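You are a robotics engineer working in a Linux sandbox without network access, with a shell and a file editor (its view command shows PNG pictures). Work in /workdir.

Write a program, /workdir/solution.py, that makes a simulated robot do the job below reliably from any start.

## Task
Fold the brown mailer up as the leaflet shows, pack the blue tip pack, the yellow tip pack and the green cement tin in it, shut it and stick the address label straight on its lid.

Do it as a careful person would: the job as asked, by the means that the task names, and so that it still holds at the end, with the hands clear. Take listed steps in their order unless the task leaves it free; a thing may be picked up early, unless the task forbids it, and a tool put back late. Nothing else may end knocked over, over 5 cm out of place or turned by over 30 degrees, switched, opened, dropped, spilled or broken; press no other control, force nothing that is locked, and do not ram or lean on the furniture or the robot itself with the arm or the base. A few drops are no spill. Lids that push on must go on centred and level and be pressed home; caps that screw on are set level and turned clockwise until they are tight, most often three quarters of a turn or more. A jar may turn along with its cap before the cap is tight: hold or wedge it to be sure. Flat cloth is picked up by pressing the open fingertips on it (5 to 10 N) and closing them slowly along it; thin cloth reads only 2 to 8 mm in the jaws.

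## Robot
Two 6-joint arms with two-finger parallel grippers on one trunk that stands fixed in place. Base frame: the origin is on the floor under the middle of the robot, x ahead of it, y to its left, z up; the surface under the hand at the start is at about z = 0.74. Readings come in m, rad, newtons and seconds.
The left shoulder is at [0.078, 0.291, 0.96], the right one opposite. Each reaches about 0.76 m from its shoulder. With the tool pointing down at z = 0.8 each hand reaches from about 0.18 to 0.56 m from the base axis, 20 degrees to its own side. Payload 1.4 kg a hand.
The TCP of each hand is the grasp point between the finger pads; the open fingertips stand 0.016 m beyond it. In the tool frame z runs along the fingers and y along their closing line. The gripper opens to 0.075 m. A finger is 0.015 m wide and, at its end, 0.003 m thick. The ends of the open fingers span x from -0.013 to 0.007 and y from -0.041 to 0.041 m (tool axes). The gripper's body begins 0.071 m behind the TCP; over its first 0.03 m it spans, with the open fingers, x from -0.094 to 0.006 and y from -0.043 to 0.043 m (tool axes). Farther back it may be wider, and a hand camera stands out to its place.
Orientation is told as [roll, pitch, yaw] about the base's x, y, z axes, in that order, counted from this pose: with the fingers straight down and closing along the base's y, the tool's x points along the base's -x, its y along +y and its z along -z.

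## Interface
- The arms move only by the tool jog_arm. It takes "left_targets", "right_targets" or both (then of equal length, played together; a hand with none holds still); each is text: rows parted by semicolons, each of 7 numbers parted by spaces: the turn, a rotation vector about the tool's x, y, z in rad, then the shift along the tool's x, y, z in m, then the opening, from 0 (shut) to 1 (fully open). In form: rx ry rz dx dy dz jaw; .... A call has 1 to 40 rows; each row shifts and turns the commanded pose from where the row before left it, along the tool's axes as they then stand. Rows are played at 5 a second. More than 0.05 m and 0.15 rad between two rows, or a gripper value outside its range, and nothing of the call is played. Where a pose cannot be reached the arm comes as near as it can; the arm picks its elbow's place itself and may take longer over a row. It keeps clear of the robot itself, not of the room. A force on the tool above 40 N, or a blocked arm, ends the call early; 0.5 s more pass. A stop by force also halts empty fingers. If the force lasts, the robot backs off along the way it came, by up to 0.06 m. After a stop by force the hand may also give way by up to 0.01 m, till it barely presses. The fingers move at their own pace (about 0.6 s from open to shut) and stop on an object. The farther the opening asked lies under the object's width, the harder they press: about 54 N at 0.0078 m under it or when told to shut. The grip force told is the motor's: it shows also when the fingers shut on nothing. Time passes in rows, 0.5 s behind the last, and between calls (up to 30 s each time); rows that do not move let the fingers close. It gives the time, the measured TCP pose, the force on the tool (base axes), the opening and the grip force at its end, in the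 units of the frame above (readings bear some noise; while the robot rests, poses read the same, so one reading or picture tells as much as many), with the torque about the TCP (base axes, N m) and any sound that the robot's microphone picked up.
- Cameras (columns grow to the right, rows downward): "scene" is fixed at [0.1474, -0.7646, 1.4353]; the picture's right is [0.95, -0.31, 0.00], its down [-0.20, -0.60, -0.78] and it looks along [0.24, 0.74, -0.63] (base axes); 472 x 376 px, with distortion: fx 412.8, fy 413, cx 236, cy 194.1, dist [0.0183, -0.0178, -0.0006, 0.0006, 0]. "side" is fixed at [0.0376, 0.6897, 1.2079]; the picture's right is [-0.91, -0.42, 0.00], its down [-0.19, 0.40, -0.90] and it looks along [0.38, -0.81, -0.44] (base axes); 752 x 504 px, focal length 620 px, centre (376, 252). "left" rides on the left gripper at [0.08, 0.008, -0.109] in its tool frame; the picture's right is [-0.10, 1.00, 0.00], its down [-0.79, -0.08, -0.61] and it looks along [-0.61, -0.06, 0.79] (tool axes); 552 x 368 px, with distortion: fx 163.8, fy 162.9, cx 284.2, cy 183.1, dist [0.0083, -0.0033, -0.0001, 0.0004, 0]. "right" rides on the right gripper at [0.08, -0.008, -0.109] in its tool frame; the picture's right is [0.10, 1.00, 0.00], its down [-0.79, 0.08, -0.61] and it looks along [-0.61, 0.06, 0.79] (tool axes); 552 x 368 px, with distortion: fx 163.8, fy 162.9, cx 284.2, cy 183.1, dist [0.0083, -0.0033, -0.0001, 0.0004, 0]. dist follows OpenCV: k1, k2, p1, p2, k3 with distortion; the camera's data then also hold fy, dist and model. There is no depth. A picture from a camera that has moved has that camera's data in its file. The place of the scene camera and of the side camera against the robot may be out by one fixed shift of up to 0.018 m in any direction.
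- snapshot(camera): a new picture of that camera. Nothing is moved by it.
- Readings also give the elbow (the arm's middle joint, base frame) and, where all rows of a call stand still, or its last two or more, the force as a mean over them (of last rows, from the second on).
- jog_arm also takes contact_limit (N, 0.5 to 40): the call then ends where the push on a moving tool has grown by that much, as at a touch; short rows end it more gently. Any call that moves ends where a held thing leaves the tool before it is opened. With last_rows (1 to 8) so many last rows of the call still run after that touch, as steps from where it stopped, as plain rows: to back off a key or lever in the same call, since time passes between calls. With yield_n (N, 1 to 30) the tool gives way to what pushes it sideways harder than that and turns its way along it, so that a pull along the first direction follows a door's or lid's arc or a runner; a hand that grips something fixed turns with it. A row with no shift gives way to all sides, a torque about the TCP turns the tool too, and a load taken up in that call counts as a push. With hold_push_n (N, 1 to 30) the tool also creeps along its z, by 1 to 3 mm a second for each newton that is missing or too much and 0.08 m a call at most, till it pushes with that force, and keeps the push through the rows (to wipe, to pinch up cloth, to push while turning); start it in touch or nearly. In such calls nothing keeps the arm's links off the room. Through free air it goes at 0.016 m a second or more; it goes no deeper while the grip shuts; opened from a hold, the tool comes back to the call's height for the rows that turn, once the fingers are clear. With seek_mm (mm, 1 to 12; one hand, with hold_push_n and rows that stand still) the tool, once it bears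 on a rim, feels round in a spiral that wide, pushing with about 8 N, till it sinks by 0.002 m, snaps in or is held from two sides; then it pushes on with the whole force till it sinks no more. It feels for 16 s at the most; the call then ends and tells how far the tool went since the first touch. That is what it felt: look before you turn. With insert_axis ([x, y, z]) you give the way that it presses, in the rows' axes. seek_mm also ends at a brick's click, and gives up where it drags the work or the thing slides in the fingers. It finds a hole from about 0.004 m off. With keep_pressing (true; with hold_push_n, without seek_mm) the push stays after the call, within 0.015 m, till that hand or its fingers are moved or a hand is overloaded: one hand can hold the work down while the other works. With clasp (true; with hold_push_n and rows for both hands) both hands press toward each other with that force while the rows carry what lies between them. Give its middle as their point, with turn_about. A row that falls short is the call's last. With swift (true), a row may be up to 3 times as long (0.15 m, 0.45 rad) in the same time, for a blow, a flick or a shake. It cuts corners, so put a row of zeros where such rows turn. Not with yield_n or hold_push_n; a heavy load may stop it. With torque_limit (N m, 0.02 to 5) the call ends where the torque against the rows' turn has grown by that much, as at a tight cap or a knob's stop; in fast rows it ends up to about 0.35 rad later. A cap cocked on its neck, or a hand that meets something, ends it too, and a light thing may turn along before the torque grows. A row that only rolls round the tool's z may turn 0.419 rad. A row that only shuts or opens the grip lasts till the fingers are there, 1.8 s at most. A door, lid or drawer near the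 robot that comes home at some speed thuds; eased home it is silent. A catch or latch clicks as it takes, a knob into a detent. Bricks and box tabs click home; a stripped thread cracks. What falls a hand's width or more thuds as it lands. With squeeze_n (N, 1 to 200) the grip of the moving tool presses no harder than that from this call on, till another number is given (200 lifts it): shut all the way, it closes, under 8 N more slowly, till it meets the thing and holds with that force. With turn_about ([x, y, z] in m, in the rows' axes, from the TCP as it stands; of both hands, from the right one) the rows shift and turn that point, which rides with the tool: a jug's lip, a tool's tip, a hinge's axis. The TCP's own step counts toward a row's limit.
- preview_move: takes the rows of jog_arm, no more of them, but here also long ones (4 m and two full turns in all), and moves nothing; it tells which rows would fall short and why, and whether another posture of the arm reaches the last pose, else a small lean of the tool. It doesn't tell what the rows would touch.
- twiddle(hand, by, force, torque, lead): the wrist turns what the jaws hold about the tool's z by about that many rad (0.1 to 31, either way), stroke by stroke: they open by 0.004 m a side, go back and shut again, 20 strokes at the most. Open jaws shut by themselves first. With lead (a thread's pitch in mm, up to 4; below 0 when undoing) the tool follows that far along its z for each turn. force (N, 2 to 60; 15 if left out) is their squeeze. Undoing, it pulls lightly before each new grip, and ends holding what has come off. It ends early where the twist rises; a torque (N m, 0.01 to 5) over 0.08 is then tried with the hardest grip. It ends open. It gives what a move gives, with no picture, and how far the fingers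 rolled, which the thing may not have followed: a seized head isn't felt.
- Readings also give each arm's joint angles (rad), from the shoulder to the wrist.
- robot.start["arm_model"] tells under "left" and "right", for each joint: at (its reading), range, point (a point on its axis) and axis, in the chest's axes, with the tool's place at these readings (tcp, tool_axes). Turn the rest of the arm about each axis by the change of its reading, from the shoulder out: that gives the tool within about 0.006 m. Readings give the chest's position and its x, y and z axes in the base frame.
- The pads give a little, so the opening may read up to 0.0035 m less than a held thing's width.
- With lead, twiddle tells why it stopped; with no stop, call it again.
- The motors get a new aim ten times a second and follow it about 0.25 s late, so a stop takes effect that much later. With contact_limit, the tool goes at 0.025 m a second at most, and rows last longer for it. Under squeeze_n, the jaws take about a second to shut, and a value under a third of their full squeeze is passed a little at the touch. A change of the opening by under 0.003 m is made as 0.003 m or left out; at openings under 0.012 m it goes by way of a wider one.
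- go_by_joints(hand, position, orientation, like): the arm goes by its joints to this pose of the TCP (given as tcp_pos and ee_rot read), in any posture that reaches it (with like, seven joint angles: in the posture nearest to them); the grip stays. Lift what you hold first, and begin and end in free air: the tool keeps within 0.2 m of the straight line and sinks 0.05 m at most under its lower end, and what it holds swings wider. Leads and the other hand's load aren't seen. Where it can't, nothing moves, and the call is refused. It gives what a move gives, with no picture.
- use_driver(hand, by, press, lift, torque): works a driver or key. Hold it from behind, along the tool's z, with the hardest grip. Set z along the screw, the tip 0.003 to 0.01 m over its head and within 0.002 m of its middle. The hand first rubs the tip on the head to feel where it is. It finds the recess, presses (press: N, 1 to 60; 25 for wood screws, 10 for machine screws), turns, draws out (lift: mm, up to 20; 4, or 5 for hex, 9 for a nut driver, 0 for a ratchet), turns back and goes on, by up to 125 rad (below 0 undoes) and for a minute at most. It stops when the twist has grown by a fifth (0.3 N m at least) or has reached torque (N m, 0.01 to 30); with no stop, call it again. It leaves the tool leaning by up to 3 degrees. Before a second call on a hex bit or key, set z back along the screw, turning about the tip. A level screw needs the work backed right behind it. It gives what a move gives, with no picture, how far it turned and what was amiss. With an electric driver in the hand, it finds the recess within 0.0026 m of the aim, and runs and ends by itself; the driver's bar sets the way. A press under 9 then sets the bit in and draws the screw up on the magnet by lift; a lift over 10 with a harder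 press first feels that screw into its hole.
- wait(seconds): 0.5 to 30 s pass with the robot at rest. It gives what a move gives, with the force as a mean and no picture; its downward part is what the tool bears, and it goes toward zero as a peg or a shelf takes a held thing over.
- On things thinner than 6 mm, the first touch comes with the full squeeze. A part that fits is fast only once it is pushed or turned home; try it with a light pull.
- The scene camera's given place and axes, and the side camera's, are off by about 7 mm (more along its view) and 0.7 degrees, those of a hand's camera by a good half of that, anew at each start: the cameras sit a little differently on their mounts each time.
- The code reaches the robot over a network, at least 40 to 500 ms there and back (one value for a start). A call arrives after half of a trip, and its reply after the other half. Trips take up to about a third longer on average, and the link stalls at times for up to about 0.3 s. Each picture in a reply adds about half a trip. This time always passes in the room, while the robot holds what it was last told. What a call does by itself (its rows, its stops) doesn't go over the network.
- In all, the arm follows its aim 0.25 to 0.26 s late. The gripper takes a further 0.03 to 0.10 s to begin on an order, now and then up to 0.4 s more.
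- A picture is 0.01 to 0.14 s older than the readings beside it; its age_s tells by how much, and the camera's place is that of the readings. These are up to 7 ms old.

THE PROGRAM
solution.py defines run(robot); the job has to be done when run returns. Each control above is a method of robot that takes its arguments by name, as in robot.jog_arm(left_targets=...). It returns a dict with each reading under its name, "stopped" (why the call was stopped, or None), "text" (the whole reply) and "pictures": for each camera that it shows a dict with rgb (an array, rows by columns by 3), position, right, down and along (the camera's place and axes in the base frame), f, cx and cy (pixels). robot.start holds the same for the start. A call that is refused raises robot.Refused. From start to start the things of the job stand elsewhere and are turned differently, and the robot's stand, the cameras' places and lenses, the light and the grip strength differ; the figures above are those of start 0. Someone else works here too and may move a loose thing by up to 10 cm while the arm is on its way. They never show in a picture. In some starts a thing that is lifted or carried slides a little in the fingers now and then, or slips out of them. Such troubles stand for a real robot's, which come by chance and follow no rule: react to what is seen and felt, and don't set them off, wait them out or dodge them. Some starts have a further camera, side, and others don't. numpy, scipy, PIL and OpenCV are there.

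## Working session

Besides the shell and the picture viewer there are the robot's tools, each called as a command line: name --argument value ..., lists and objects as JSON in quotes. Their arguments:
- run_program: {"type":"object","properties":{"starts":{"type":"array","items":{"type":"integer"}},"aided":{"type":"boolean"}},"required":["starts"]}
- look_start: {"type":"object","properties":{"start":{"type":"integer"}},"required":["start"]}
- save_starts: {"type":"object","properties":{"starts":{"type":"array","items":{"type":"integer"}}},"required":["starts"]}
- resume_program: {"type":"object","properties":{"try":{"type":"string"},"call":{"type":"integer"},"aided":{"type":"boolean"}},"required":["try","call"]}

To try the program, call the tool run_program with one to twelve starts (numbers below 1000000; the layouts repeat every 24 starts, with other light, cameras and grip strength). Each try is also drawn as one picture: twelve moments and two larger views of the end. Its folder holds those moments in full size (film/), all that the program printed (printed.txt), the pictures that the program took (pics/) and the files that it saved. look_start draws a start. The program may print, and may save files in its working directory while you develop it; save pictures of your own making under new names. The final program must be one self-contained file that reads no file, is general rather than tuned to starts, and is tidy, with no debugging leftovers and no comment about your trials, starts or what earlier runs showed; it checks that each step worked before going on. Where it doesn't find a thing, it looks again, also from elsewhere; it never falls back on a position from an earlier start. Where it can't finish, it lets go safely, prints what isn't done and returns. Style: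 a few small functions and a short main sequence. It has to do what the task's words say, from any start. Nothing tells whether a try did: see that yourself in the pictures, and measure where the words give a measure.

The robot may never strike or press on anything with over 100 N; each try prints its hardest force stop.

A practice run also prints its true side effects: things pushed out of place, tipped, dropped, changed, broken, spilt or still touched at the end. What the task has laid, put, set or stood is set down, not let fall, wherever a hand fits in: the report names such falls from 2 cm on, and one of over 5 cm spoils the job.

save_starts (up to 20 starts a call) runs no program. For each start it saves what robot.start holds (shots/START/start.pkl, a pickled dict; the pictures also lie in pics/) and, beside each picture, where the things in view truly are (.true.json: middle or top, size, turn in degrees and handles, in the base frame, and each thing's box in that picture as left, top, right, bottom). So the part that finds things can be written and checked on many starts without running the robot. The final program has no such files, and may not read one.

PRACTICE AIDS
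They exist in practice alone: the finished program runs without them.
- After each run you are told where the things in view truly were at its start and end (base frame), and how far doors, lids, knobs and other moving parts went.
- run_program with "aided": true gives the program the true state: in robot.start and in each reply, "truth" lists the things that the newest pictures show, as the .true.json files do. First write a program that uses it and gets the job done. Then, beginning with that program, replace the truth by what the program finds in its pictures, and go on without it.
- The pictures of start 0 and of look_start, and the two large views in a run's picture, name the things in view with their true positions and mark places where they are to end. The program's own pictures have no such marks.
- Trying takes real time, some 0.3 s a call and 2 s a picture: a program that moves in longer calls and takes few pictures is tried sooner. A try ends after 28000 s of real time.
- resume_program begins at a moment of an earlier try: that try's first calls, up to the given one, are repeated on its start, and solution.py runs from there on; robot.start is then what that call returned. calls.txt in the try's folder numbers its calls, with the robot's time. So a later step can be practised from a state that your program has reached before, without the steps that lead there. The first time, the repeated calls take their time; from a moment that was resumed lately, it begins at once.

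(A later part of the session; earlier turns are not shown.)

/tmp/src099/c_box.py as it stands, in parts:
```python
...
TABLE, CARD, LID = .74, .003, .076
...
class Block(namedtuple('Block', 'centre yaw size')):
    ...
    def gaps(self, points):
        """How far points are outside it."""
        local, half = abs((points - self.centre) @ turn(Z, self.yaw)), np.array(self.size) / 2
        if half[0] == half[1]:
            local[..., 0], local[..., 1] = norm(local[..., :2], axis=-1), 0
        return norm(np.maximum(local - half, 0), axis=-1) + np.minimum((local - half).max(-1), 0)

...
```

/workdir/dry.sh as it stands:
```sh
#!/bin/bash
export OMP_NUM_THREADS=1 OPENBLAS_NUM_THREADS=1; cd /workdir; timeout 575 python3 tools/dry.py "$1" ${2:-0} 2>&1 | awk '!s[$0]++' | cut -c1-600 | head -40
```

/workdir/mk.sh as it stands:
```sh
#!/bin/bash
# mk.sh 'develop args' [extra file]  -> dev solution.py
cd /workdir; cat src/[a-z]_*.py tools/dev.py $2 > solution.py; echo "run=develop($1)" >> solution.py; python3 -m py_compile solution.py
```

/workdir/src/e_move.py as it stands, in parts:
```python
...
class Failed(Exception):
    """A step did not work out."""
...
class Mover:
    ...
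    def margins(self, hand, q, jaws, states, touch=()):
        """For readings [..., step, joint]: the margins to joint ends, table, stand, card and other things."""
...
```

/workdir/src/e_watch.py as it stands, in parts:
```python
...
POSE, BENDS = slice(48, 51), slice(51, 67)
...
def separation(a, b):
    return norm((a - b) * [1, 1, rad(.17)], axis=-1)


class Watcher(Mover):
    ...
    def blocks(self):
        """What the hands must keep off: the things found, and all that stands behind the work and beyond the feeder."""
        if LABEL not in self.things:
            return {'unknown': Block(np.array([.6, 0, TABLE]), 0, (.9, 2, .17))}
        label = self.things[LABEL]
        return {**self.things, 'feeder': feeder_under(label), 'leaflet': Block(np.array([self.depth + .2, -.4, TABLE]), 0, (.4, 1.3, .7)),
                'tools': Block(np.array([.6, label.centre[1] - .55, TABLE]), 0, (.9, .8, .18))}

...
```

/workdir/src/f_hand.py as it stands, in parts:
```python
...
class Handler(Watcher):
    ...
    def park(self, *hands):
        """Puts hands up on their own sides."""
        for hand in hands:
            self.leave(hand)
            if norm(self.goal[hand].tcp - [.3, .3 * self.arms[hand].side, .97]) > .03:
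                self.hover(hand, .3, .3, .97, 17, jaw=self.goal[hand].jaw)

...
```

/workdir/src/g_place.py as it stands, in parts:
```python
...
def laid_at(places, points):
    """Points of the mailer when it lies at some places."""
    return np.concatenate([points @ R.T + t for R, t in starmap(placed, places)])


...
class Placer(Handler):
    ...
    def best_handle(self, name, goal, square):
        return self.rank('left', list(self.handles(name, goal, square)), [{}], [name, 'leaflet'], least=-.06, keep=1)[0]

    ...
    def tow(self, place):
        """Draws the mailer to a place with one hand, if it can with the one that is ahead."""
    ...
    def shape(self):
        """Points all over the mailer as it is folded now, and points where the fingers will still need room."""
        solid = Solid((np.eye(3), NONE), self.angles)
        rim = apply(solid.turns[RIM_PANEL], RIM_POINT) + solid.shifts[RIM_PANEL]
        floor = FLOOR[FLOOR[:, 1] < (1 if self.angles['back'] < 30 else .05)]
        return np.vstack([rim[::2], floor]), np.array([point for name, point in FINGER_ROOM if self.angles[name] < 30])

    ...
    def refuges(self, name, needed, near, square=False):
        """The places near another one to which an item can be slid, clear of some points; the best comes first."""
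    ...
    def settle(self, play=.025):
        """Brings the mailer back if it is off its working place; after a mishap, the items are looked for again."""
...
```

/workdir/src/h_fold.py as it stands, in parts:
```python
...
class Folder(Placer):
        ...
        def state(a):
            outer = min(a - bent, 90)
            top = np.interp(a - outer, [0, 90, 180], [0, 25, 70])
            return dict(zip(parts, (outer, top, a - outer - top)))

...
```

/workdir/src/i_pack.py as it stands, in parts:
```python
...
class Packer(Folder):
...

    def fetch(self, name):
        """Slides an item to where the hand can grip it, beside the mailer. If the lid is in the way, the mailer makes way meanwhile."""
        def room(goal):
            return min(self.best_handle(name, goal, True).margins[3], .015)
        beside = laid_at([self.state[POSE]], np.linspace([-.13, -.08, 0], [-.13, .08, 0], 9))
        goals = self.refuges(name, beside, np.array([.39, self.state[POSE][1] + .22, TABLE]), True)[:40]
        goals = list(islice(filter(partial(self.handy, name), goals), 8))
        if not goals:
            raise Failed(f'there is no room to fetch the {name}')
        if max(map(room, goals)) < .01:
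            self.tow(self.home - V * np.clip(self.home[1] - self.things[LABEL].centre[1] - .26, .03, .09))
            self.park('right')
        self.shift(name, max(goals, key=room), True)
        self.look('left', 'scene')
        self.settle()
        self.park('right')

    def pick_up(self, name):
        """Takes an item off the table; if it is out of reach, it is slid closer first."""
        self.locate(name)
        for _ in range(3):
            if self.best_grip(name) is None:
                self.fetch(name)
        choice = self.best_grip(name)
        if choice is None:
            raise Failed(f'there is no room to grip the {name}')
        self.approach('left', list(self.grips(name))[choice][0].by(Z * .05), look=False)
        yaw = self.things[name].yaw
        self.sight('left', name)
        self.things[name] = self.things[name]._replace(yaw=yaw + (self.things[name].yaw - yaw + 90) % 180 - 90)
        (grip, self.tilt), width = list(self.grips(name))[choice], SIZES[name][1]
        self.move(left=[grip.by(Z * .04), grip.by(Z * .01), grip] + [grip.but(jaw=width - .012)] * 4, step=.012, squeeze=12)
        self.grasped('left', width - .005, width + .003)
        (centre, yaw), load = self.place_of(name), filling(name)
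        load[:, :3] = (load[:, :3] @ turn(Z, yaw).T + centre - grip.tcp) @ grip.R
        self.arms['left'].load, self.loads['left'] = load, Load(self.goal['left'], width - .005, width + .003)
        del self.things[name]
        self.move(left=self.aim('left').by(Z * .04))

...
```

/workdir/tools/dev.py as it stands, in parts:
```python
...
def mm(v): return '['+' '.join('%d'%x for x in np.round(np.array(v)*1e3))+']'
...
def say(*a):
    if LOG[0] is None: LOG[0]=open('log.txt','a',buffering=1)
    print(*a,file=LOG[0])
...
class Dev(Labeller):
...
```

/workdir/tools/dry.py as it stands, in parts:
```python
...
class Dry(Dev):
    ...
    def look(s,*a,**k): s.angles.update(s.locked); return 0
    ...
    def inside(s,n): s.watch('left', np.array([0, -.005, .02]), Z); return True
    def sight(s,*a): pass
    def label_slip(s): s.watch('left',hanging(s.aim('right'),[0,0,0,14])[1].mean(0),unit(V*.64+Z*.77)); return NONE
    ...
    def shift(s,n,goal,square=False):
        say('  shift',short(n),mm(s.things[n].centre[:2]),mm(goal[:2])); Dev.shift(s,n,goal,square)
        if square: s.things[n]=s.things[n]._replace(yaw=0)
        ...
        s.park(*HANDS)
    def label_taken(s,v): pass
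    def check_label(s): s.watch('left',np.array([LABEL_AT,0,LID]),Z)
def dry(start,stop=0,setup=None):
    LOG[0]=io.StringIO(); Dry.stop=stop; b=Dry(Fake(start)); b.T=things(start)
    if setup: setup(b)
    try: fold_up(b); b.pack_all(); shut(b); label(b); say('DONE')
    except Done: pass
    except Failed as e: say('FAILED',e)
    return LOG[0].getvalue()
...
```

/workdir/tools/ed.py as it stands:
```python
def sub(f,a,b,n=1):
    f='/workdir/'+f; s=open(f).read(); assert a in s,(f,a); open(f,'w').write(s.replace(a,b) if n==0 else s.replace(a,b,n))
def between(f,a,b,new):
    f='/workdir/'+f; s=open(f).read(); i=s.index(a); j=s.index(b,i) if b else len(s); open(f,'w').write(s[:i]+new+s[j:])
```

```bash
cd /workdir && cat > /tmp/e.py <<'E'
from ed import *
between('src/i_pack.py',"    def fetch(self, name):","    def pick_up(self, name):",'''    def room_to_slide(self, name, goal, place):
        """How far the hand would stay clear of the mailer, if that stood at a place while an item is slid."""
        here, self.state[POSE] = self.state[POSE].copy(), place
        try:
            return min(self.best_handle(name, goal, True).margins[3], .015)
        finally:
            self.state[POSE] = here

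    def fetch(self, name):
        """Slides an item to where the hand can grip it, beside the mailer. If the lid is in the way, the mailer makes way meanwhile."""
        here, feeder = self.state[POSE].copy(), self.blocks()['feeder']
        beside = laid_at([here], np.linspace([-.13, -.08, 0], [-.13, .08, 0], 9))
        goals = self.refuges(name, beside, np.array([.39, here[1] + .22, TABLE]), True)[:40]
        goals = list(islice(filter(partial(self.handy, name), goals), 6))
        if not goals:
            raise Failed(f'there is no room to fetch the {name}')
        places = [here] + [here - V * d for d in (.03, .06, .09) if feeder.gaps(laid_at([here - V * d], self.shape()[0])).min() > .015]
        goal, place = max(product(goals, places), key=lambda way: self.room_to_slide(name, *way) - .05 * separation(here, way[1]))
        if place is not here:
            self.tow(place)
            self.park('right')
        self.shift(name, goal, True)
        self.look('left', 'scene')
        self.settle()
        self.park('right')

''')
sub('tools/dry.py',"    def label_taken(s,v): pass","    def label_taken(s,v): pass\n    def tow(s,p): say('  shift tow',mm(p[:2])); Dev.tow(s,p)")
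E
PYTHONPATH=tools python3 /tmp/e.py && grep -n 'def separation' -A4 src/*.py && ./dry.sh '[6,7,14,17,16,20]' 16
```

```text
src/e_watch.py:16:def separation(a, b):
src/e_watch.py-17-    return norm((a - b) * [1, 1, rad(.17)], axis=-1)
src/e_watch.py-18-
src/e_watch.py-19-
src/e_watch.py-20-class Watcher(Mover):
               ~~~~~~~~~^^^^^^^^^^^^^^^^^
  File "/workdir/src/g_place.py", line 57, in shift
    self.sight('left', name, closely=False)
    ~~~~~~~~~~^^^^^^^^^^^^^^^^^^^^^^^^^^^^^
TypeError: Dry.sight() got an unexpected keyword argument 'closely'
```

```bash
cd /workdir && sed -i 's/    def sight(s,\*a): pass/    def sight(s,*a,**k): pass/' tools/dry.py && ./dry.sh '[6,7,14,17,16,20]' 16
```

```text
6 (43s) .435,-.010,-90 .395,-.010,-90 @11 shift tow [395 -10] @13 travel l 0.1 q [-1 117] [-1 116] [23 118] @15 shift ytp [643 233] [390 225] @16 shift tow [395 -70] @16 shift gct [710 117] [390 195] @16 shift tow [395 0]
7 (36s) .445,-.010,-90 .395,-.010,-90 @11 shift tow [395 -10] @13 travel l 0.1 q [-1 219] [-1 219] [23 247] @16 shift btp [739 276] [390 210]
14 (40s) .395,.030,-90 .395,.030,-90 @13 travel l 0.1 q [-1 186] [-1 186] [23 202] @14 shift tow [395 0] @16 shift gct [760 339] [390 220]
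17 (34s) .425,-.000,-90 .395,-.010,-90 @11 shift tow [395 -10] @13 travel l 0.1 q [-1 183] [-1 183] [23 190] @16 shift ytp [746 346] [390 210]
16 (31s) .395,.110,-90 .395,.060,-90 @3 shift ytp [534 247] [549 307] @11 shift tow [395 60] @13 travel l 0.1 q [-1 175] [-1 175] [23 202] @14 shift tow [395 0]
20 (29s) .395,-.000,-90 .395,-.010,-90 @13 travel l 0.1 q [-1 166] [-1 166] [23 181] @16 shift btp [292 292] [390 220] @16 travel l 0.2 c [-2 52] [-3 39] [22 39]
```

```bash
cd /workdir && cat src/e_watch.py src/k_label.py
```

```text
# ---------------------------------------------------------------- keeping track

SLOTS = {'left': slice(0, 18), 'right': slice(18, 36), 'scene': slice(36, 42), 'side': slice(42, 48)}
POSE, BENDS = slice(48, 51), slice(51, 67)
ARM_DOUBT = np.r_[rad([.35, .35, .4, 2.5, 1.3, 1.2]), .01, .003, .003, rad([.1, .3, .1]), [.004] * 3, rad([.3] * 3)]
ARM_BIAS = np.eye(18)[10] * rad(-.85)
CAMERA_DOUBT = np.r_[[.015] * 3, rad([.8] * 3)]


def placed(x, y, yaw):
    return turn(Z, yaw), np.array([x, y, TABLE])


def separation(a, b):
    return norm((a - b) * [1, 1, rad(.17)], axis=-1)


class Watcher(Mover):
    """Keeps one estimate, with its covariance, of the errors of arms and cameras and of the mailer's place and creases."""

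    def __init__(self, robot):
        super().__init__(robot)
        self.state, self.things, self.locked, self.depth = np.zeros(BENDS.stop), {}, {}, .69
        self.arms = {hand: Arm(robot.start['arm_model'][hand], np.array(robot.start['chest position']), self.state[SLOTS[hand]])
                     for hand in HANDS}
        self.fixed = [name for name in ('scene', 'side') if name in robot.start['pictures']]
        self.forget()
        self.resume(*HANDS)

    def forget(self):
        """Sets the estimate back to a flat blank somewhere in front of the robot."""
        self.angles = dict.fromkeys(CREASES, 0.)
        self.state[:] = np.r_[ARM_BIAS, ARM_BIAS, np.zeros(12), .4, 0, -90, np.zeros(len(CREASES))]
        self.cov = np.diag(np.r_[ARM_DOUBT, ARM_DOUBT, CAMERA_DOUBT, CAMERA_DOUBT, .02, .02, 4, np.ones(len(CREASES))] ** 2)

    @property
    def pose(self):
        return placed(*self.state[POSE])

    def blocks(self):
        """What the hands must keep off: the things found, and all that stands behind the work and beyond the feeder."""
        if LABEL not in self.things:
            return {'unknown': Block(np.array([.6, 0, TABLE]), 0, (.9, 2, .17))}
        label = self.things[LABEL]
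        return {**self.things, 'feeder': feeder_under(label), 'leaflet': Block(np.array([self.depth + .2, -.4, TABLE]), 0, (.4, 1.3, .7)),
                'tools': Block(np.array([.6, label.centre[1] - .55, TABLE]), 0, (.9, .8, .18))}

    def view(self, name):
        """A new picture of a camera."""
        picture, rider = self.robot.snapshot(camera=name)['pictures'][name], ()
        if name in HANDS:
            force, spot = self.pose[0] @ self.felt(name).force, self.goal[name].spot
            rider = self.arms[name], self.joints(name), self.arms[name].effort(self.joints(name), force, spot) * self.goal[name].force.any()
        view = View(name, picture, self.state[SLOTS[name]], *rider)
        view.mask(*map(np.concatenate, zip(*(self.arms[h].balls(self.joints(h), self.width(h)) for h in HANDS))))
        return view

    def rows(self, view, solid):
        """The rim points of a view, and how they move across the rim with the state and with the camera's jitter."""
        panels, points, out = view.rim(solid)
        pixels, normals, pulls = view.across(points, out)
        by_state, by_jitter = np.zeros((len(points), len(self.state))), -np.c_[pulls, np.cross(points - view.position, pulls)]
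        by_state[:, SLOTS[view.name]] = by_jitter @ view.errors
        by_state[:, POSE] = np.c_[pulls[:, :2], rad(np.cross(points - self.pose[1], pulls)[:, 2])]
        by_state[:, BENDS] = solid.leverage(panels, points, pulls)
        return pixels, normals, norm(pulls, axis=1), by_state, by_jitter

    def refine(self, views, reaches=(2, 1, .5, .2, 0)):
        """Draws the estimate to the card's edges in the pictures. Gives the share of the edges that it has met."""
        self.state[BENDS] = [self.angles[name] for name in CREASES]
        prior, n = self.state.copy(), len(self.state)
        information = block_diag(np.linalg.inv(self.cov), *(np.diag(view.wobble ** -2) for view in views))
        for view in views:
            view.errors = view.sensitivity()
        for reach in reaches:
            solid, parts = Solid(self.pose, self.angles), []
            for k, view in enumerate(views):
                pixels, normals, zoom, by_state, by_jitter = self.rows(view, solid)
                if len(pixels):
                    noise = np.hypot(.35, .0005 * zoom)
                    window = np.clip(reach * np.sqrt(dot(by_state @ self.cov, by_state)), 1.5 + 2 * noise, 30)
                    parts.append((np.c_[by_state, np.kron(np.eye(len(views))[k], by_jitter)], view.card_edges(pixels, normals, window),
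                                  np.minimum(zoom / 1000, 1) / 3 / np.maximum(noise, window / 8) ** 2, np.maximum(noise, window / 4), noise))
            if not parts:
                return 0
            J, gaps, weights, scales, noise = map(np.concatenate, zip(*parts))
            met = np.isfinite(gaps)
            step, known, left = robust_fit(J[met], gaps[met], weights[met], scales[met], information,
                                           np.r_[prior - self.state, -np.ravel([view.jitter for view in views])])
            self.state += step[:n]
            self.angles.update(zip(CREASES, self.state[BENDS]))
            for view, change in zip(views, step[n:].reshape(-1, 6)):
                view.jitter += change
                view.locate()
        self.cov = np.linalg.inv(known)[:n, :n]
        self.trace('count', len(gaps))
        return (abs(left) < 2.5 * noise[met]).sum() / max(len(gaps), 30)

    def unsettle(self, shift, spin, **bends):
        """Forgets the creases' old doubts, and allows for a slide of the mailer."""
        self.cov[BENDS], self.cov[:, BENDS] = 0, 0
        self.angles.update(self.locked)
        bends.update(dict.fromkeys(self.locked, .3))
        self.cov[BENDS, BENDS] = np.diag([bends.get(name, np.clip(abs(self.angles[name]) / 4, .7, 2.5)) ** 2 for name in CREASES])
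        self.cov[POSE, POSE] += np.diag([shift, shift, spin]) ** 2

    def overlap(self, views, place=None, **angles):
        solid = Solid(self.pose if place is None else placed(*place), {**self.angles, **angles})
        return sum(view.overlap(solid) for view in views)

    def sight_fingers(self, views):
        """Places a hand's camera against its own open fingers, as these pictures show them."""
        view = views[0]
        tcp, T = view.arm.true(view.q)[:2]
        H = np.zeros((3, len(self.state)))
        H[:, SLOTS[view.name]][:, 12:] = -np.c_[np.eye(3), np.cross(np.eye(3), (tcp - view.position) @ T).T]
        gain = self.cov @ H.T @ np.linalg.inv(H @ self.cov @ H.T + np.eye(3) * .0006 ** 2)
        self.state += gain @ np.median([view.finger_shift() for view in views], 0)
        self.cov -= gain @ H @ self.cov
        for view in views:
            view.locate()

    def scan(self, views, spans):
        """Sets each of some creases to the angle within its span that suits the pictures best."""
        for name, span in spans.items():
            marks, expected = steps(*span, 5), self.angles[name]
            scores = [self.overlap(views, **{name: a}) - 2 * np.sqrt(abs(a - expected)) for a in (expected, *marks)]
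            self.angles[name] = (expected, *marks)[np.argmax(scores)]

    def search(self, views, spins=(-20, 0, 20)):
        """Finds the mailer anew, around the place where it was thought to be."""
        seeds = self.state[POSE] + list(product((-.07, 0, .07), (-.07, 0, .07), spins))
        seeds = sorted(seeds, key=partial(self.overlap, views))[-3:]
        place = max((climb(partial(self.overlap, views), seed, [.03, .03, 10], 4) for seed in seeds), key=lambda found: found[1])[0]
        self.state[POSE] = place
        self.unsettle(.006, 2)

    def look(self, *names, spans=None):
        """Brings the estimate up to date with new pictures; if they do not fit, with all fixed cameras and then by a search.
        Gives how far the mailer was from its expected place."""
        prior, found = deepcopy((self.state, self.cov, self.angles)), []
        for effort in range(3):
            self.state[:], self.cov, self.angles = deepcopy(prior)
            if effort < 2:
                views = [self.view(name) for name in dict.fromkeys([*names, *self.fixed * effort])]
            else:
                self.search(views)
            self.scan(views, spans or {})
            self.unsettle(.004, 1.5, **dict.fromkeys(spans or {}, 5))
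            found.append((self.refine(views), deepcopy((self.state, self.cov, self.angles))))
            if found[-1][0] > .65:
                break
        met, estimate = max(found, key=lambda fit: fit[0])
        self.state[:], self.cov, self.angles = estimate if met > .4 else prior
        if met < .7:
            self.state[:POSE.start], self.cov = prior[0][:POSE.start], prior[1]
        self.trace('look', views, met)
        if met <= .4:
            raise Failed('the mailer is not to be made out')
        return separation(self.state[POSE], prior[0][POSE])

    def spot(self, name, views, within=1.):
        """A thing's rough place, from the pictures laid out on a level plane through it; None if it does not show.
        The smaller within is, the more closely it has to be at its last known place."""
        thing, cell = Block(Z * (TABLE + (FEEDER[2] if name == LABEL else SIZES[name][2] * .7)), 0, (*SIZES[name][:2], 1)), .003
        xs, ys = np.arange(.1 if name == LABEL else self.edge - .01, .9, cell), np.arange(*(-.65, -.05) if name == LABEL else (-.25, .6), cell)
        ground = xs[:, None, None] * U + ys[:, None] * V + thing.centre
        layers = np.array([sample(view.strength(name), view.project(ground)) for view in views])
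        seen = np.isfinite(layers).sum(0)
        plan = np.nansum(layers, 0) / np.maximum(seen, 1)
        plan = np.where(seen > 0, plan, np.median(plan[seen > 0]) if seen.any() else 0).astype(np.float32)
        patch = np.arange(-35, 36)[:, None, None] * cell * U + np.arange(-35, 36)[:, None] * cell * V + thing.centre
        found, odds = [], 0
        if name in self.things:
            away = norm((ground - self.things[name].centre)[..., :2], axis=-1)
            odds = .08 * np.exp(-(away / .015) ** 2) - .25 * (away / within) ** 2
        for yaw in range(-140, -39, 5) if name == LABEL else [0] if name == TIN else range(0, 180, 10):
            gap = thing._replace(yaw=yaw).gaps(patch)
            rim, rest = abs(gap + .002) < .005, ((gap > .012) & (gap < .022)) | ((gap < -.014) & (name != TIN))
            if name == LABEL:
                rim, rest = gap < 0, (gap > .003) & (feeder_under(thing._replace(yaw=yaw)).gaps(patch - Z * .03) < 0)
            scores = cv2.filter2D(plan, -1, (rim / rim.sum() - rest / rest.sum()).astype(np.float32)) + odds
            i, j = np.unravel_index(scores.argmax(), scores.shape)
            found.append((scores[i, j], xs[i], ys[j], yaw))
        score, *place = max(found)
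        self.trace('spot', name, score)
        return place if score > (.35 if name == LABEL else .15) else None

    def find(self, name, views, near=None):
        """Finds a thing in the pictures; a view from near by has the last word on its place."""
        place = self.spot(name, views, .15) or name != LABEL and self.spot(name, views)
        if not place:
            raise Failed(f'the {name} is not to be seen')
        thing = Block(Z * (TABLE + (FEEDER[2] if name == LABEL else SIZES[name][2] / 2)), 0, SIZES[name])
        for width, chosen in (.005, views), (.0025, views), (.0015, [near] if near else views):
            place = matched(name, chosen, lambda p: [thing.moved(*p).corners()], place, [1, 1, 1000 * (name != TIN)], width)[0]
        self.things[name] = thing.moved(*place)
        self.trace('found', name)


# ---------------------------------------------------------------- the label

BITE, LIP, DROOP, LABEL_AT = .012, .03, rad(11), .02
LAYING = {1: np.array([.41, 0, -92]), -1: np.array([.425, 0, -48])}


def laid(flip, pitch, slope, slip=NONE):
    """The pinch when the label's far edge is in its place on the lid and its body slopes up from there."""
    def rise(a):
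        return Z * np.sin(rad(a)) - V * np.cos(rad(a))
    length = SIZES[LABEL][1]
    far = [LABEL_AT, length / 2 + .0015 - slope / 8000, LID + .0005]
    return Aim(far + (length - LIP) * rise(slope) + (LIP - BITE) * rise(pitch), slanting(0, pitch, flip) @ turn(V, -slip[2]),
               point=TIP + [slip[0], 0, slip[1]])


def hanging(hand, slip=NONE):
    """The corners of the label's lip and drooping body in a hand. It has slipped along the tool's x and z, and is spun in the jaws."""
    R = hand.R @ turn(V, slip[2])
    fold_ = hand.tcp + hand.R @ (TIP + [slip[0], 0, slip[1]]) + R[:, 2] * (LIP - BITE)
    way = R[:, 2] * np.cos(DROOP) - R[:, 1] * np.sign(R[2, 1]) * np.sin(DROOP)
    return np.array([[fold_ + R[:, 0] * side * SIZES[LABEL][0] / 2 + end for side in (-1, 1) for end in (NONE, far)]
                     for far in (-R[:, 2] * LIP, way * (SIZES[LABEL][1] - LIP))])


class Labeller(Shutter):
    def lifting(self, flip, pitch, lift):
        """The lower finger under the label's free end, which it has lifted by an angle."""
        centre, yaw = self.place_of(LABEL)
        R, way = slanting(yaw, pitch, flip), turn(Z, yaw) @ V
        edge = centre - way * (SIZES[LABEL][1] / 2 - LIP + LIP * np.cos(rad(lift))) + Z * LIP * np.sin(rad(lift))
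        wide = np.clip((BITE * np.sin(rad(pitch)) + .012) / np.cos(rad(pitch)), .028, OPEN)
        return Aim(edge, R, np.interp(lift, [0, pitch - 12], [wide, .013]), point=TIP - BITE * Z, finger=-np.sign(R[:, 1] @ (Z + way)))

    def below(self, flip, pitch, back=0.):
        aim = self.lifting(flip, pitch, 0)
        return aim.by(-Z * np.interp(pitch, [25, 80], [.008, .003]) - back * np.cos(rad(pitch)) ** .5 * unit(aim.R[:, 2] * [1, 1, 0]))

    def best_lift(self, flips):
        """The side for the camera and the pitch with which the hand gets at the label best."""
        ways = list(product(flips, range(25, 85, 5)))
        options = [(pitch / 100 + (flip < 0) * .15, [self.below(flip, pitch, .025), self.below(flip, pitch),
                                                     self.lifting(flip, pitch, pitch - 12)]) for flip, pitch in ways]
        best = self.rank('right', options, [{}], [LABEL, 'feeder'])[0]
        self.trace('pair', best, best)
        self.trace('lift', *ways[best.index])
        return ways[best.index]

    def present_lid(self):
        """Turns the mailer so that the hand can lay the label on it the way it has to take it."""
        self.park(*HANDS)
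        self.locate(LABEL)
        self.flip = self.best_lift(LAYING)[0]
        self.home = LAYING[self.flip]
        self.settle()

    def take_label(self):
        """Lifts the label's free end with the lower finger, pinches it and peels the label off."""
        self.park(*HANDS)
        self.locate(LABEL)
        way = flip, pitch = self.best_lift([self.flip])
        self.approach('right', self.below(*way, .025).by(Z * .04), look=False)
        self.sight('right', LABEL)
        self.move(right=[self.below(*way, .025), self.below(*way)], step=.01, squeeze=200)
        self.move(right=[self.lifting(*way, a) for a in steps(0, pitch - 12, 3.5)], step=.004)
        self.trace('snap', 'lifted')
        held = self.aim('right').on(TIP).but(jaw=0)
        self.move(right=[held] * 4, squeeze=20)
        self.trace('snap', 'held')
        self.loads['right'] = Load(self.goal['right'], -1, .003)
        self.move(right=held.by(unit(held.R[:, 2] * [1, 1, 0]) * .024 + Z * .1), step=.008)
        self.trace('snap', 'up')
        self.label_taken([self.view('right')])
        corners = (hanging(held)[1] - held.tcp) @ held.R
        self.arms['right'].load = np.c_[np.linspace(*np.linspace(corners[:2], corners[2:], 4).swapaxes(0, 1), 4).reshape(-1, 3), np.full(16, .004)]

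    def label_taken(self, views):
        if self.spot(LABEL, views, .01):
            self.unload('right')
            raise Failed('the label has stayed on the feeder')

    def label_slip(self):
        """Looks how the label hangs in the hand."""
        (R, t), hand, arm = self.pose, self.felt('right').moved(*self.pose), self.arms['right']
        corners = (hanging(hand)[1] - t) @ R
        normal = unit(np.cross(corners[1] - corners[0], corners[2] - corners[0]))
        self.watch('left', corners.mean(0), normal * np.sign(normal[2]))
        load, arm.load = arm.load, arm.load[:0]
        views, arm.load = [self.view(name) for name in ('left', *self.fixed)], load
        self.label_taken(views)
        seeds = [matched(LABEL, views, partial(hanging, hand), [0, -.004, spin], [1, 1, 600], .005) for spin in (-12, 0, 12)]
        slip = max(seeds, key=lambda found: found[1])[0]
        for width in .0025, .0015:
            slip, score = matched(LABEL, views, partial(hanging, hand), slip, [1, 1, 600], width)
        self.trace('slip', slip * [1e3, 1e3, 1], score)
        return slip

    def stick_label(self):
        """Lays the label on the lid, pins it there with the other hand and draws the fingers off it."""
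        if not self.carries('right'):
            self.take_label()
        self.look('left', *self.fixed)
        spots = [(aside * 4, (LABEL_AT - aside, v)) for aside, v in product((0, .015), (.032, .044))]
        pitches, stands = (22, 26, 30, 35, 40, 45), self.stands('left', spots, height=LID)
        pins = [(cost, [aim.but(force=-14 * Z)] * 2 + [aim.by(Z * .07 - U * .12, force=NONE)]) for cost, (aim,) in stands]
        ways = [partial(laid, self.flip, pitch) for pitch in pitches]
        options = [(pitch / 100, [at(0), at(0).by(-V * .04), at(40)]) for pitch, at in zip(pitches, ways)]
        choice, pin = self.pair(self.rank('right', options, [{}], ['lid', 'front', 'tuck']), self.rank('left', pins, [{}], ['lid'], keep=100))
        self.approach('right', ways[choice](40).by(Z * .03))
        at = partial(ways[choice], slip=self.label_slip())
        self.approach('left', pins[pin][1][2])
        self.unload('right')
        with suppress(Failed):
            self.move(right=[at(a) for a in steps(40, -1, 5)], step=.005)
            self.trace('snap', 'laid')
            self.touch_down('left', pins[pin][1][0], look=False)
            free = at(-1).on(TIP, -np.sign(at(0).R[2, 1])).but(jaw=.012)
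            self.move(right=[free, free, free.by(-V * .045)], step=.004)
            self.trace('snap', 'free')
            self.move(right=free.by(-V * .045 + Z * .05))
        self.back_off()

    def press_label(self):
        """Presses the label on, row by row, with both fingertips well within the lid."""
        R = leaning(25, -25 if self.flip > 0 else -45)
        rows = [Aim([LABEL_AT, v * (.044 - .02 * abs(R[1, 1])), LID], R, .04, -7 * Z, HEEL) for v in np.linspace(1.1, -1, 7)]
        self.approach('left', rows[0].by(Z * .03))
        self.move(left=[aim for row in rows for aim in (row.by(Z * .004, force=NONE), row.but(force=NONE), row, row,
                                                        row.by(Z * .007, force=NONE))], push=4)
        self.move(left=self.aim('left').by(Z * .04))

    def inspect(self):
        """Presses the lid home once more, and sees that it stays down and that the label is on it and straight."""
        def outline(place):
            return [Block(Z * LID, 0, SIZES[LABEL]).moved(*place).corners() @ R.T + t]
        self.press_home()
        self.park('left')
        self.look('left', *self.fixed)
        views = [self.view(name) for name in ('left', *self.fixed)]
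        self.trace('ajar', [round(self.overlap([view], lid=81, tuck=98) - self.overlap([view]), 1) for view in views])
        if self.overlap(views, lid=81, tuck=98) > self.overlap(views) + 1:
            raise Failed('the lid has sprung open')
        self.watch('left', np.array([LABEL_AT, 0, LID]), Z)
        self.look('left', *self.fixed)
        views, (R, t), place = [self.view('left')], self.pose, [LABEL_AT, 0, 0]
        for width in .006, .003, .0015:
            place, score = matched(LABEL, views, outline, place, [1, 1, 1000], width)
        self.trace('label', np.round(place * [1e3, 1e3, 1], 1), score)
        if score < 100 or abs(place[2]) > 6:
            raise Failed('the label is not straight on the lid')
```

```bash
cd /workdir && ./mk.sh "peek=1,fine=tuple(range(12,23))"
```

```text
(no output)
```

run_program --starts '[126,127,128,129,130,131,132,133,134,135,136,137]' --aided true

```text
start 126: the program ran to its end; ended at 540 s after 324 calls; force stops 0; side effects: none; picture: runs/140_start126/film.png
truly, at the start (base frame, m): brown mailer middle [0.435, -0.05, 0.741], turned -86.0 degrees; blue tip pack middle [0.344, 0.237, 0.749], turned 49.0 degrees; brown mailer inside top [0.439, -0.049, 0.743], turned -86.0 degrees; yellow tip pack middle [0.643, 0.233, 0.749], turned 103.0 degrees; green cement tin middle [0.71, 0.116, 0.748], turned 29.0 degrees; address label middle [0.552, -0.327, 0.815], turned -113.0 degrees; brown mailer right front ear middle [0.353, -0.177, 0.741], turned to -0.0 degrees (shut 90.0, open 0.0); brown mailer left front ear middle [0.335, 0.063, 0.741], turned to -0.0 degrees (shut 90.0, open 0.0); brown mailer front wall middle [0.343, -0.057, 0.741], turned to -0.0 degrees (shut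 90.0, open 0.0); brown mailer left wall top middle [0.422, 0.125, 0.741], turned to 0.0 degrees (shut 90.0, open 0.0); brown mailer left inner wall middle [0.419, 0.164, 0.741], turned to 0.0 degrees (shut 90.0, open 0.0); brown mailer left outer wall middle [0.425, 0.085, 0.741], turned to -0.0 degrees (shut 90.0, open 0.0); brown mailer right outer wall middle [0.446, -0.184, 0.741], turned to -0.0 degrees (shut 90.0, open 0.0); brown mailer right wall top middle [0.449, -0.224, 0.741], turned to 0.0 degrees (shut 90.0, open 0.0); brown mailer right inner wall middle [0.452, -0.263, 0.741], turned to 0.0 degrees (shut 90.0, open 0.0); brown mailer left back ear middle [0.517, 0.077, 0.741], turned to 0.0 degrees (shut 90.0, open 0.0)
truly, at the end (base frame, m): brown mailer middle [0.444, -0.003, 0.741], turned -88.0 degrees; blue tip pack middle [0.344, 0.237, 0.749], turned 49.0 degrees; brown mailer inside top [0.448, -0.003, 0.743], turned -88.0 degrees; yellow tip pack middle [0.643, 0.233, 0.749], turned 103.0 degrees; green cement tin middle [0.71, 0.117, 0.749], turned 29.0 degrees; address label middle [0.552, -0.327, 0.815], turned -113.0 degrees; brown mailer left inner wall middle [0.437, 0.172, 0.825], turned to 21.5 degrees (shut 90.0, open 0.0); brown mailer right inner wall middle [0.45, -0.179, 0.825], turned to 23.2 degrees (shut 90.0, open 0.0); brown mailer left wall top middle [0.438, 0.153, 0.791], turned to 1.0 degrees (shut 90.0, open 0.0); brown mailer right wall top middle [0.45, -0.16, 0.791], turned to -0.1 degrees (shut 90.0, open 0.0); brown mailer right front ear middle [0.403, -0.103, 0.783], turned to 81.6 degrees (shut 90.0, open 0.0); brown mailer left front ear middle [0.396, 0.094, 0.783], turned to 81.5 degrees (shut 90.0,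 open 0.0); brown mailer left outer wall middle [0.439, 0.123, 0.765], turned to 40.3 degrees (shut 90.0, open 0.0); brown mailer right outer wall middle [0.448, -0.129, 0.765], turned to 40.0 degrees (shut 90.0, open 0.0); label feeder middle [0.576, -0.337, 0.777], turned -113.0 degrees; brown mailer front wall middle [0.375, -0.006, 0.776], turned to 70.9 degrees (shut 90.0, open 0.0)
truly, parts that move: brown mailer right front ear turns from 90 (shut) to 0 (open) degrees: -0 at the start, -5.8 to 156.3 on the way, 81.6 at the end; brown mailer left front ear turns from 90 (shut) to 0 (open) degrees: -0 at the start, -5 to 156.4 on the way, 81.5 at the end; brown mailer front wall turns from 90 (shut) to 0 (open) degrees: -0 at the start, -0 to 137.7 on the way, 70.9 at the end; brown mailer left wall top turns from 90 (shut) to 0 (open) degrees: 0 at the start, -1.8 to 14.7 on the way, 1 at the end; brown mailer left inner wall turns from 90 (shut) to 0 (open) degrees: 0 at the start, 0 to 68 on the way, 21.5 at the end; brown mailer left outer wall turns from 90 (shut) to 0 (open) degrees: -0 at the start, -0 to 87.4 on the way, 40.3 at the end; brown mailer right outer wall turns from 90 (shut) to 0 (open) degrees: -0 at the start, -0 to 87.5 on the way, 40 at the end; brown mailer right wall top turns from 90 (shut) to 0 (open) degrees: 0 at the start, -3.4 to 13.7 on the way, -0.1 at the end
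Trying again, as the left hand cannot reach.
Trying again, as the left hand cannot reach.
Trying again, as the left hand cannot reach.
FAILED at stage 11 the left hand cannot reach

start 127: the program ran to its end; ended at 1154 s after 672 calls; force stops 0; side effects: none; picture: runs/140_start127/film.png
truly, at the start (base frame, m): brown mailer middle [0.448, -0.046, 0.741], turned -83.0 degrees; blue tip pack middle [0.739, 0.276, 0.749], turned 151.0 degrees; brown mailer inside top [0.452, -0.046, 0.743], turned -83.0 degrees; yellow tip pack middle [0.545, 0.288, 0.749], turned -36.0 degrees; green cement tin middle [0.619, 0.181, 0.748], turned 79.0 degrees; address label middle [0.617, -0.38, 0.815], turned -65.0 degrees; brown mailer left inner wall middle [0.42, 0.166, 0.741], turned to 0.0 degrees (shut 90.0, open 0.0); brown mailer left wall top middle [0.425, 0.127, 0.741], turned to 0.0 degrees (shut 90.0, open 0.0); brown mailer left front ear middle [0.342, 0.061, 0.741], turned to -0.0 degrees (shut 90.0, open 0.0); brown mailer left outer wall middle [0.431, 0.088, 0.741], turned to -0.0 degrees (shut 90.0, open 0.0); brown mailer right front ear middle [0.373, -0.177, 0.741], turned to -0.0 degrees (shut 90.0, open 0.0); brown mailer front wall middle [0.356, -0.058, 0.741], turned to -0.0 degrees (shut 90.0, open 0.0); brown mailer left back ear middle [0.523, 0.085, 0.741], turned to 0.0 degrees (shut 90.0, open 0.0); brown mailer right outer wall middle [0.466, -0.18, 0.741], turned to -0.0 degrees (shut 90.0, open 0.0); brown mailer right wall top middle [0.471, -0.22, 0.741], turned to 0.0 degrees (shut 90.0, open 0.0); brown mailer right inner wall middle [0.476, -0.259, 0.741], turned to 0.0 degrees (shut 90.0, open 0.0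)
truly, at the end (base frame, m): address label middle [0.438, -0.011, 0.815], turned -48.0 degrees; brown mailer left wall top middle [0.362, 0.077, 0.814], turned to 91.4 degrees (shut 90.0, open 0.0); brown mailer left outer wall middle [0.36, 0.08, 0.778], turned to 89.6 degrees (shut 90.0, open 0.0); brown mailer left lid wing middle [0.369, 0.072, 0.785], turned to 90.4 degrees (shut 90.0, open 0.0); brown mailer left inner wall middle [0.364, 0.074, 0.778], turned to 88.0 degrees (shut 90.0, open 0.0); brown mailer left front ear middle [0.338, 0.056, 0.777], turned to 89.5 degrees (shut 90.0, open 0.0); brown mailer front wall middle [0.383, -0.032, 0.778], turned to 89.3 degrees (shut 90.0, open 0.0); brown mailer right wall top middle [0.489, -0.064, 0.814], turned to 91.6 degrees (shut 90.0, open 0.0); brown mailer tuck flap middle [0.386, -0.03, 0.777], turned to 88.3 degrees (shut 90.0, open 0.0); brown mailer lid middle [0.426, 0.007, 0.812], turned to 91.4 degrees (shut 90.0, open 0.0); brown mailer right lid wing middle [0.485, -0.056, 0.785], turned to 92.3 degrees (shut 90.0, open 0.0); brown mailer right outer wall middle [0.492, -0.066, 0.778], turned to 89.6 degrees (shut 90.0, open 0.0); brown mailer right inner wall middle [0.487, -0.061, 0.778], turned to 87.9 degrees (shut 90.0, open 0.0); brown mailer back wall middle [0.467, 0.044, 0.778], turned to 91.0 degrees (shut 90.0, open 0.0); white dye bottle middle [0.435, -0.58, 0.782], turned -90.0 degrees; label feeder middle [0.64, -0.369, 0.777], turned -65.0 degrees
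truly, parts that move: brown mailer left inner wall turns from 90 (shut) to 0 (open) degrees: 0 at the start, 0 to 138.2 on the way, 88 at the end; brown mailer left wall top turns from 90 (shut) to 0 (open) degrees: 0 at the start, -2 to 94.3 on the way, 91.4 at the end; brown mailer left front ear turns from 90 (shut) to 0 (open) degrees: -0 at the start, -6 to 156.4 on the way, 89.5 at the end; brown mailer left outer wall turns from 90 (shut) to 0 (open) degrees: -0 at the start, -0 to 90.5 on the way, 89.6 at the end; brown mailer right front ear turns from 90 (shut) to 0 (open) degrees: -0 at the start, -6.7 to 156.2 on the way, 89.5 at the end; brown mailer front wall turns from 90 (shut) to 0 (open) degrees: -0 at the start, -0 to 138.6 on the way, 89.3 at the end; brown mailer left back ear turns from 90 (shut) to 0 (open) degrees: 0 at the start, 0 to 172 on the way, 89.5 at the end; brown mailer right outer wall turns from 90 (shut) to 0 (open) degrees: -0 at the start, -0 to 90.5 on the way, 89.6 at the end

start 128: the program ran to its end; ended at 1353 s after 707 calls; force stops 0; side effects: none; picture: runs/140_start128/film.png
truly, at the start (base frame, m): brown mailer middle [0.428, -0.095, 0.741], turned -111.0 degrees; blue tip pack middle [0.388, 0.217, 0.749], turned -152.0 degrees; brown mailer inside top [0.432, -0.097, 0.743], turned -111.0 degrees; yellow tip pack middle [0.558, 0.196, 0.749], turned -163.0 degrees; green cement tin middle [0.684, 0.136, 0.748], turned -163.0 degrees; address label middle [0.476, -0.367, 0.815], turned -121.0 degrees; brown mailer right outer wall middle [0.381, -0.222, 0.741], turned to -0.0 degrees (shut 90.0, open 0.0); brown mailer right front ear middle [0.3, -0.176, 0.741], turned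 to -0.0 degrees (shut 90.0, open 0.0); brown mailer right wall top middle [0.367, -0.259, 0.741], turned to 0.0 degrees (shut 90.0, open 0.0); brown mailer right inner wall middle [0.353, -0.296, 0.741], turned to 0.0 degrees (shut 90.0, open 0.0); brown mailer front wall middle [0.342, -0.063, 0.741], turned to 0.0 degrees (shut 90.0, open 0.0); brown mailer right back ear middle [0.472, -0.24, 0.741], turned to 0.0 degrees (shut 90.0, open 0.0); brown mailer back wall middle [0.516, -0.128, 0.741], turned to -0.0 degrees (shut 90.0, open 0.0); label feeder middle [0.498, -0.381, 0.777], turned -121.0 degrees; brown mailer right lid wing middle [0.561, -0.267, 0.741], turned to 0.0 degrees (shut 90.0, open 0.0); brown mailer left front ear middle [0.385, 0.049, 0.741], turned to -0.0 degrees (shut 90.0, open 0.0)
truly, at the end (base frame, m): address label middle [0.39, -0.033, 0.815], turned -86.0 degrees; brown mailer right wall top middle [0.396, -0.105, 0.815], turned to 88.5 degrees (shut 90.0, open 0.0); brown mailer left wall top middle [0.384, 0.085, 0.815], turned to 88.4 degrees (shut 90.0, open 0.0); brown mailer right front ear middle [0.364, -0.107, 0.777], turned to 89.5 degrees (shut 90.0, open 0.0); brown mailer right outer wall middle [0.396, -0.109, 0.778], turned to 89.6 degrees (shut 90.0, open 0.0); brown mailer right inner wall middle [0.396, -0.102, 0.779], turned to 91.0 degrees (shut 90.0, open 0.0); brown mailer right lid wing middle [0.397, -0.095, 0.785], turned to 94.3 degrees (shut 90.0, open 0.0); label feeder middle [0.498, -0.381, 0.777], turned -121.0 degrees; brown mailer left outer wall middle [0.384, 0.088, 0.778], turned to 89.6 degrees (shut 90.0, open 0.0); brown mailer left inner wall middle [0.384, 0.081, 0.779], turned to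 91.0 degrees (shut 90.0, open 0.0); brown mailer lid middle [0.39, -0.01, 0.812], turned to 91.4 degrees (shut 90.0, open 0.0); brown mailer front wall middle [0.333, -0.014, 0.778], turned to 89.4 degrees (shut 90.0, open 0.0); brown mailer tuck flap middle [0.336, -0.014, 0.777], turned to 88.2 degrees (shut 90.0, open 0.0); brown mailer back wall middle [0.446, -0.007, 0.778], turned to 91.0 degrees (shut 90.0, open 0.0); white dye bottle middle [0.385, -0.63, 0.782], turned -90.0 degrees; dauber brush middle [0.495, -0.63, 0.778], turned 90.0 degrees
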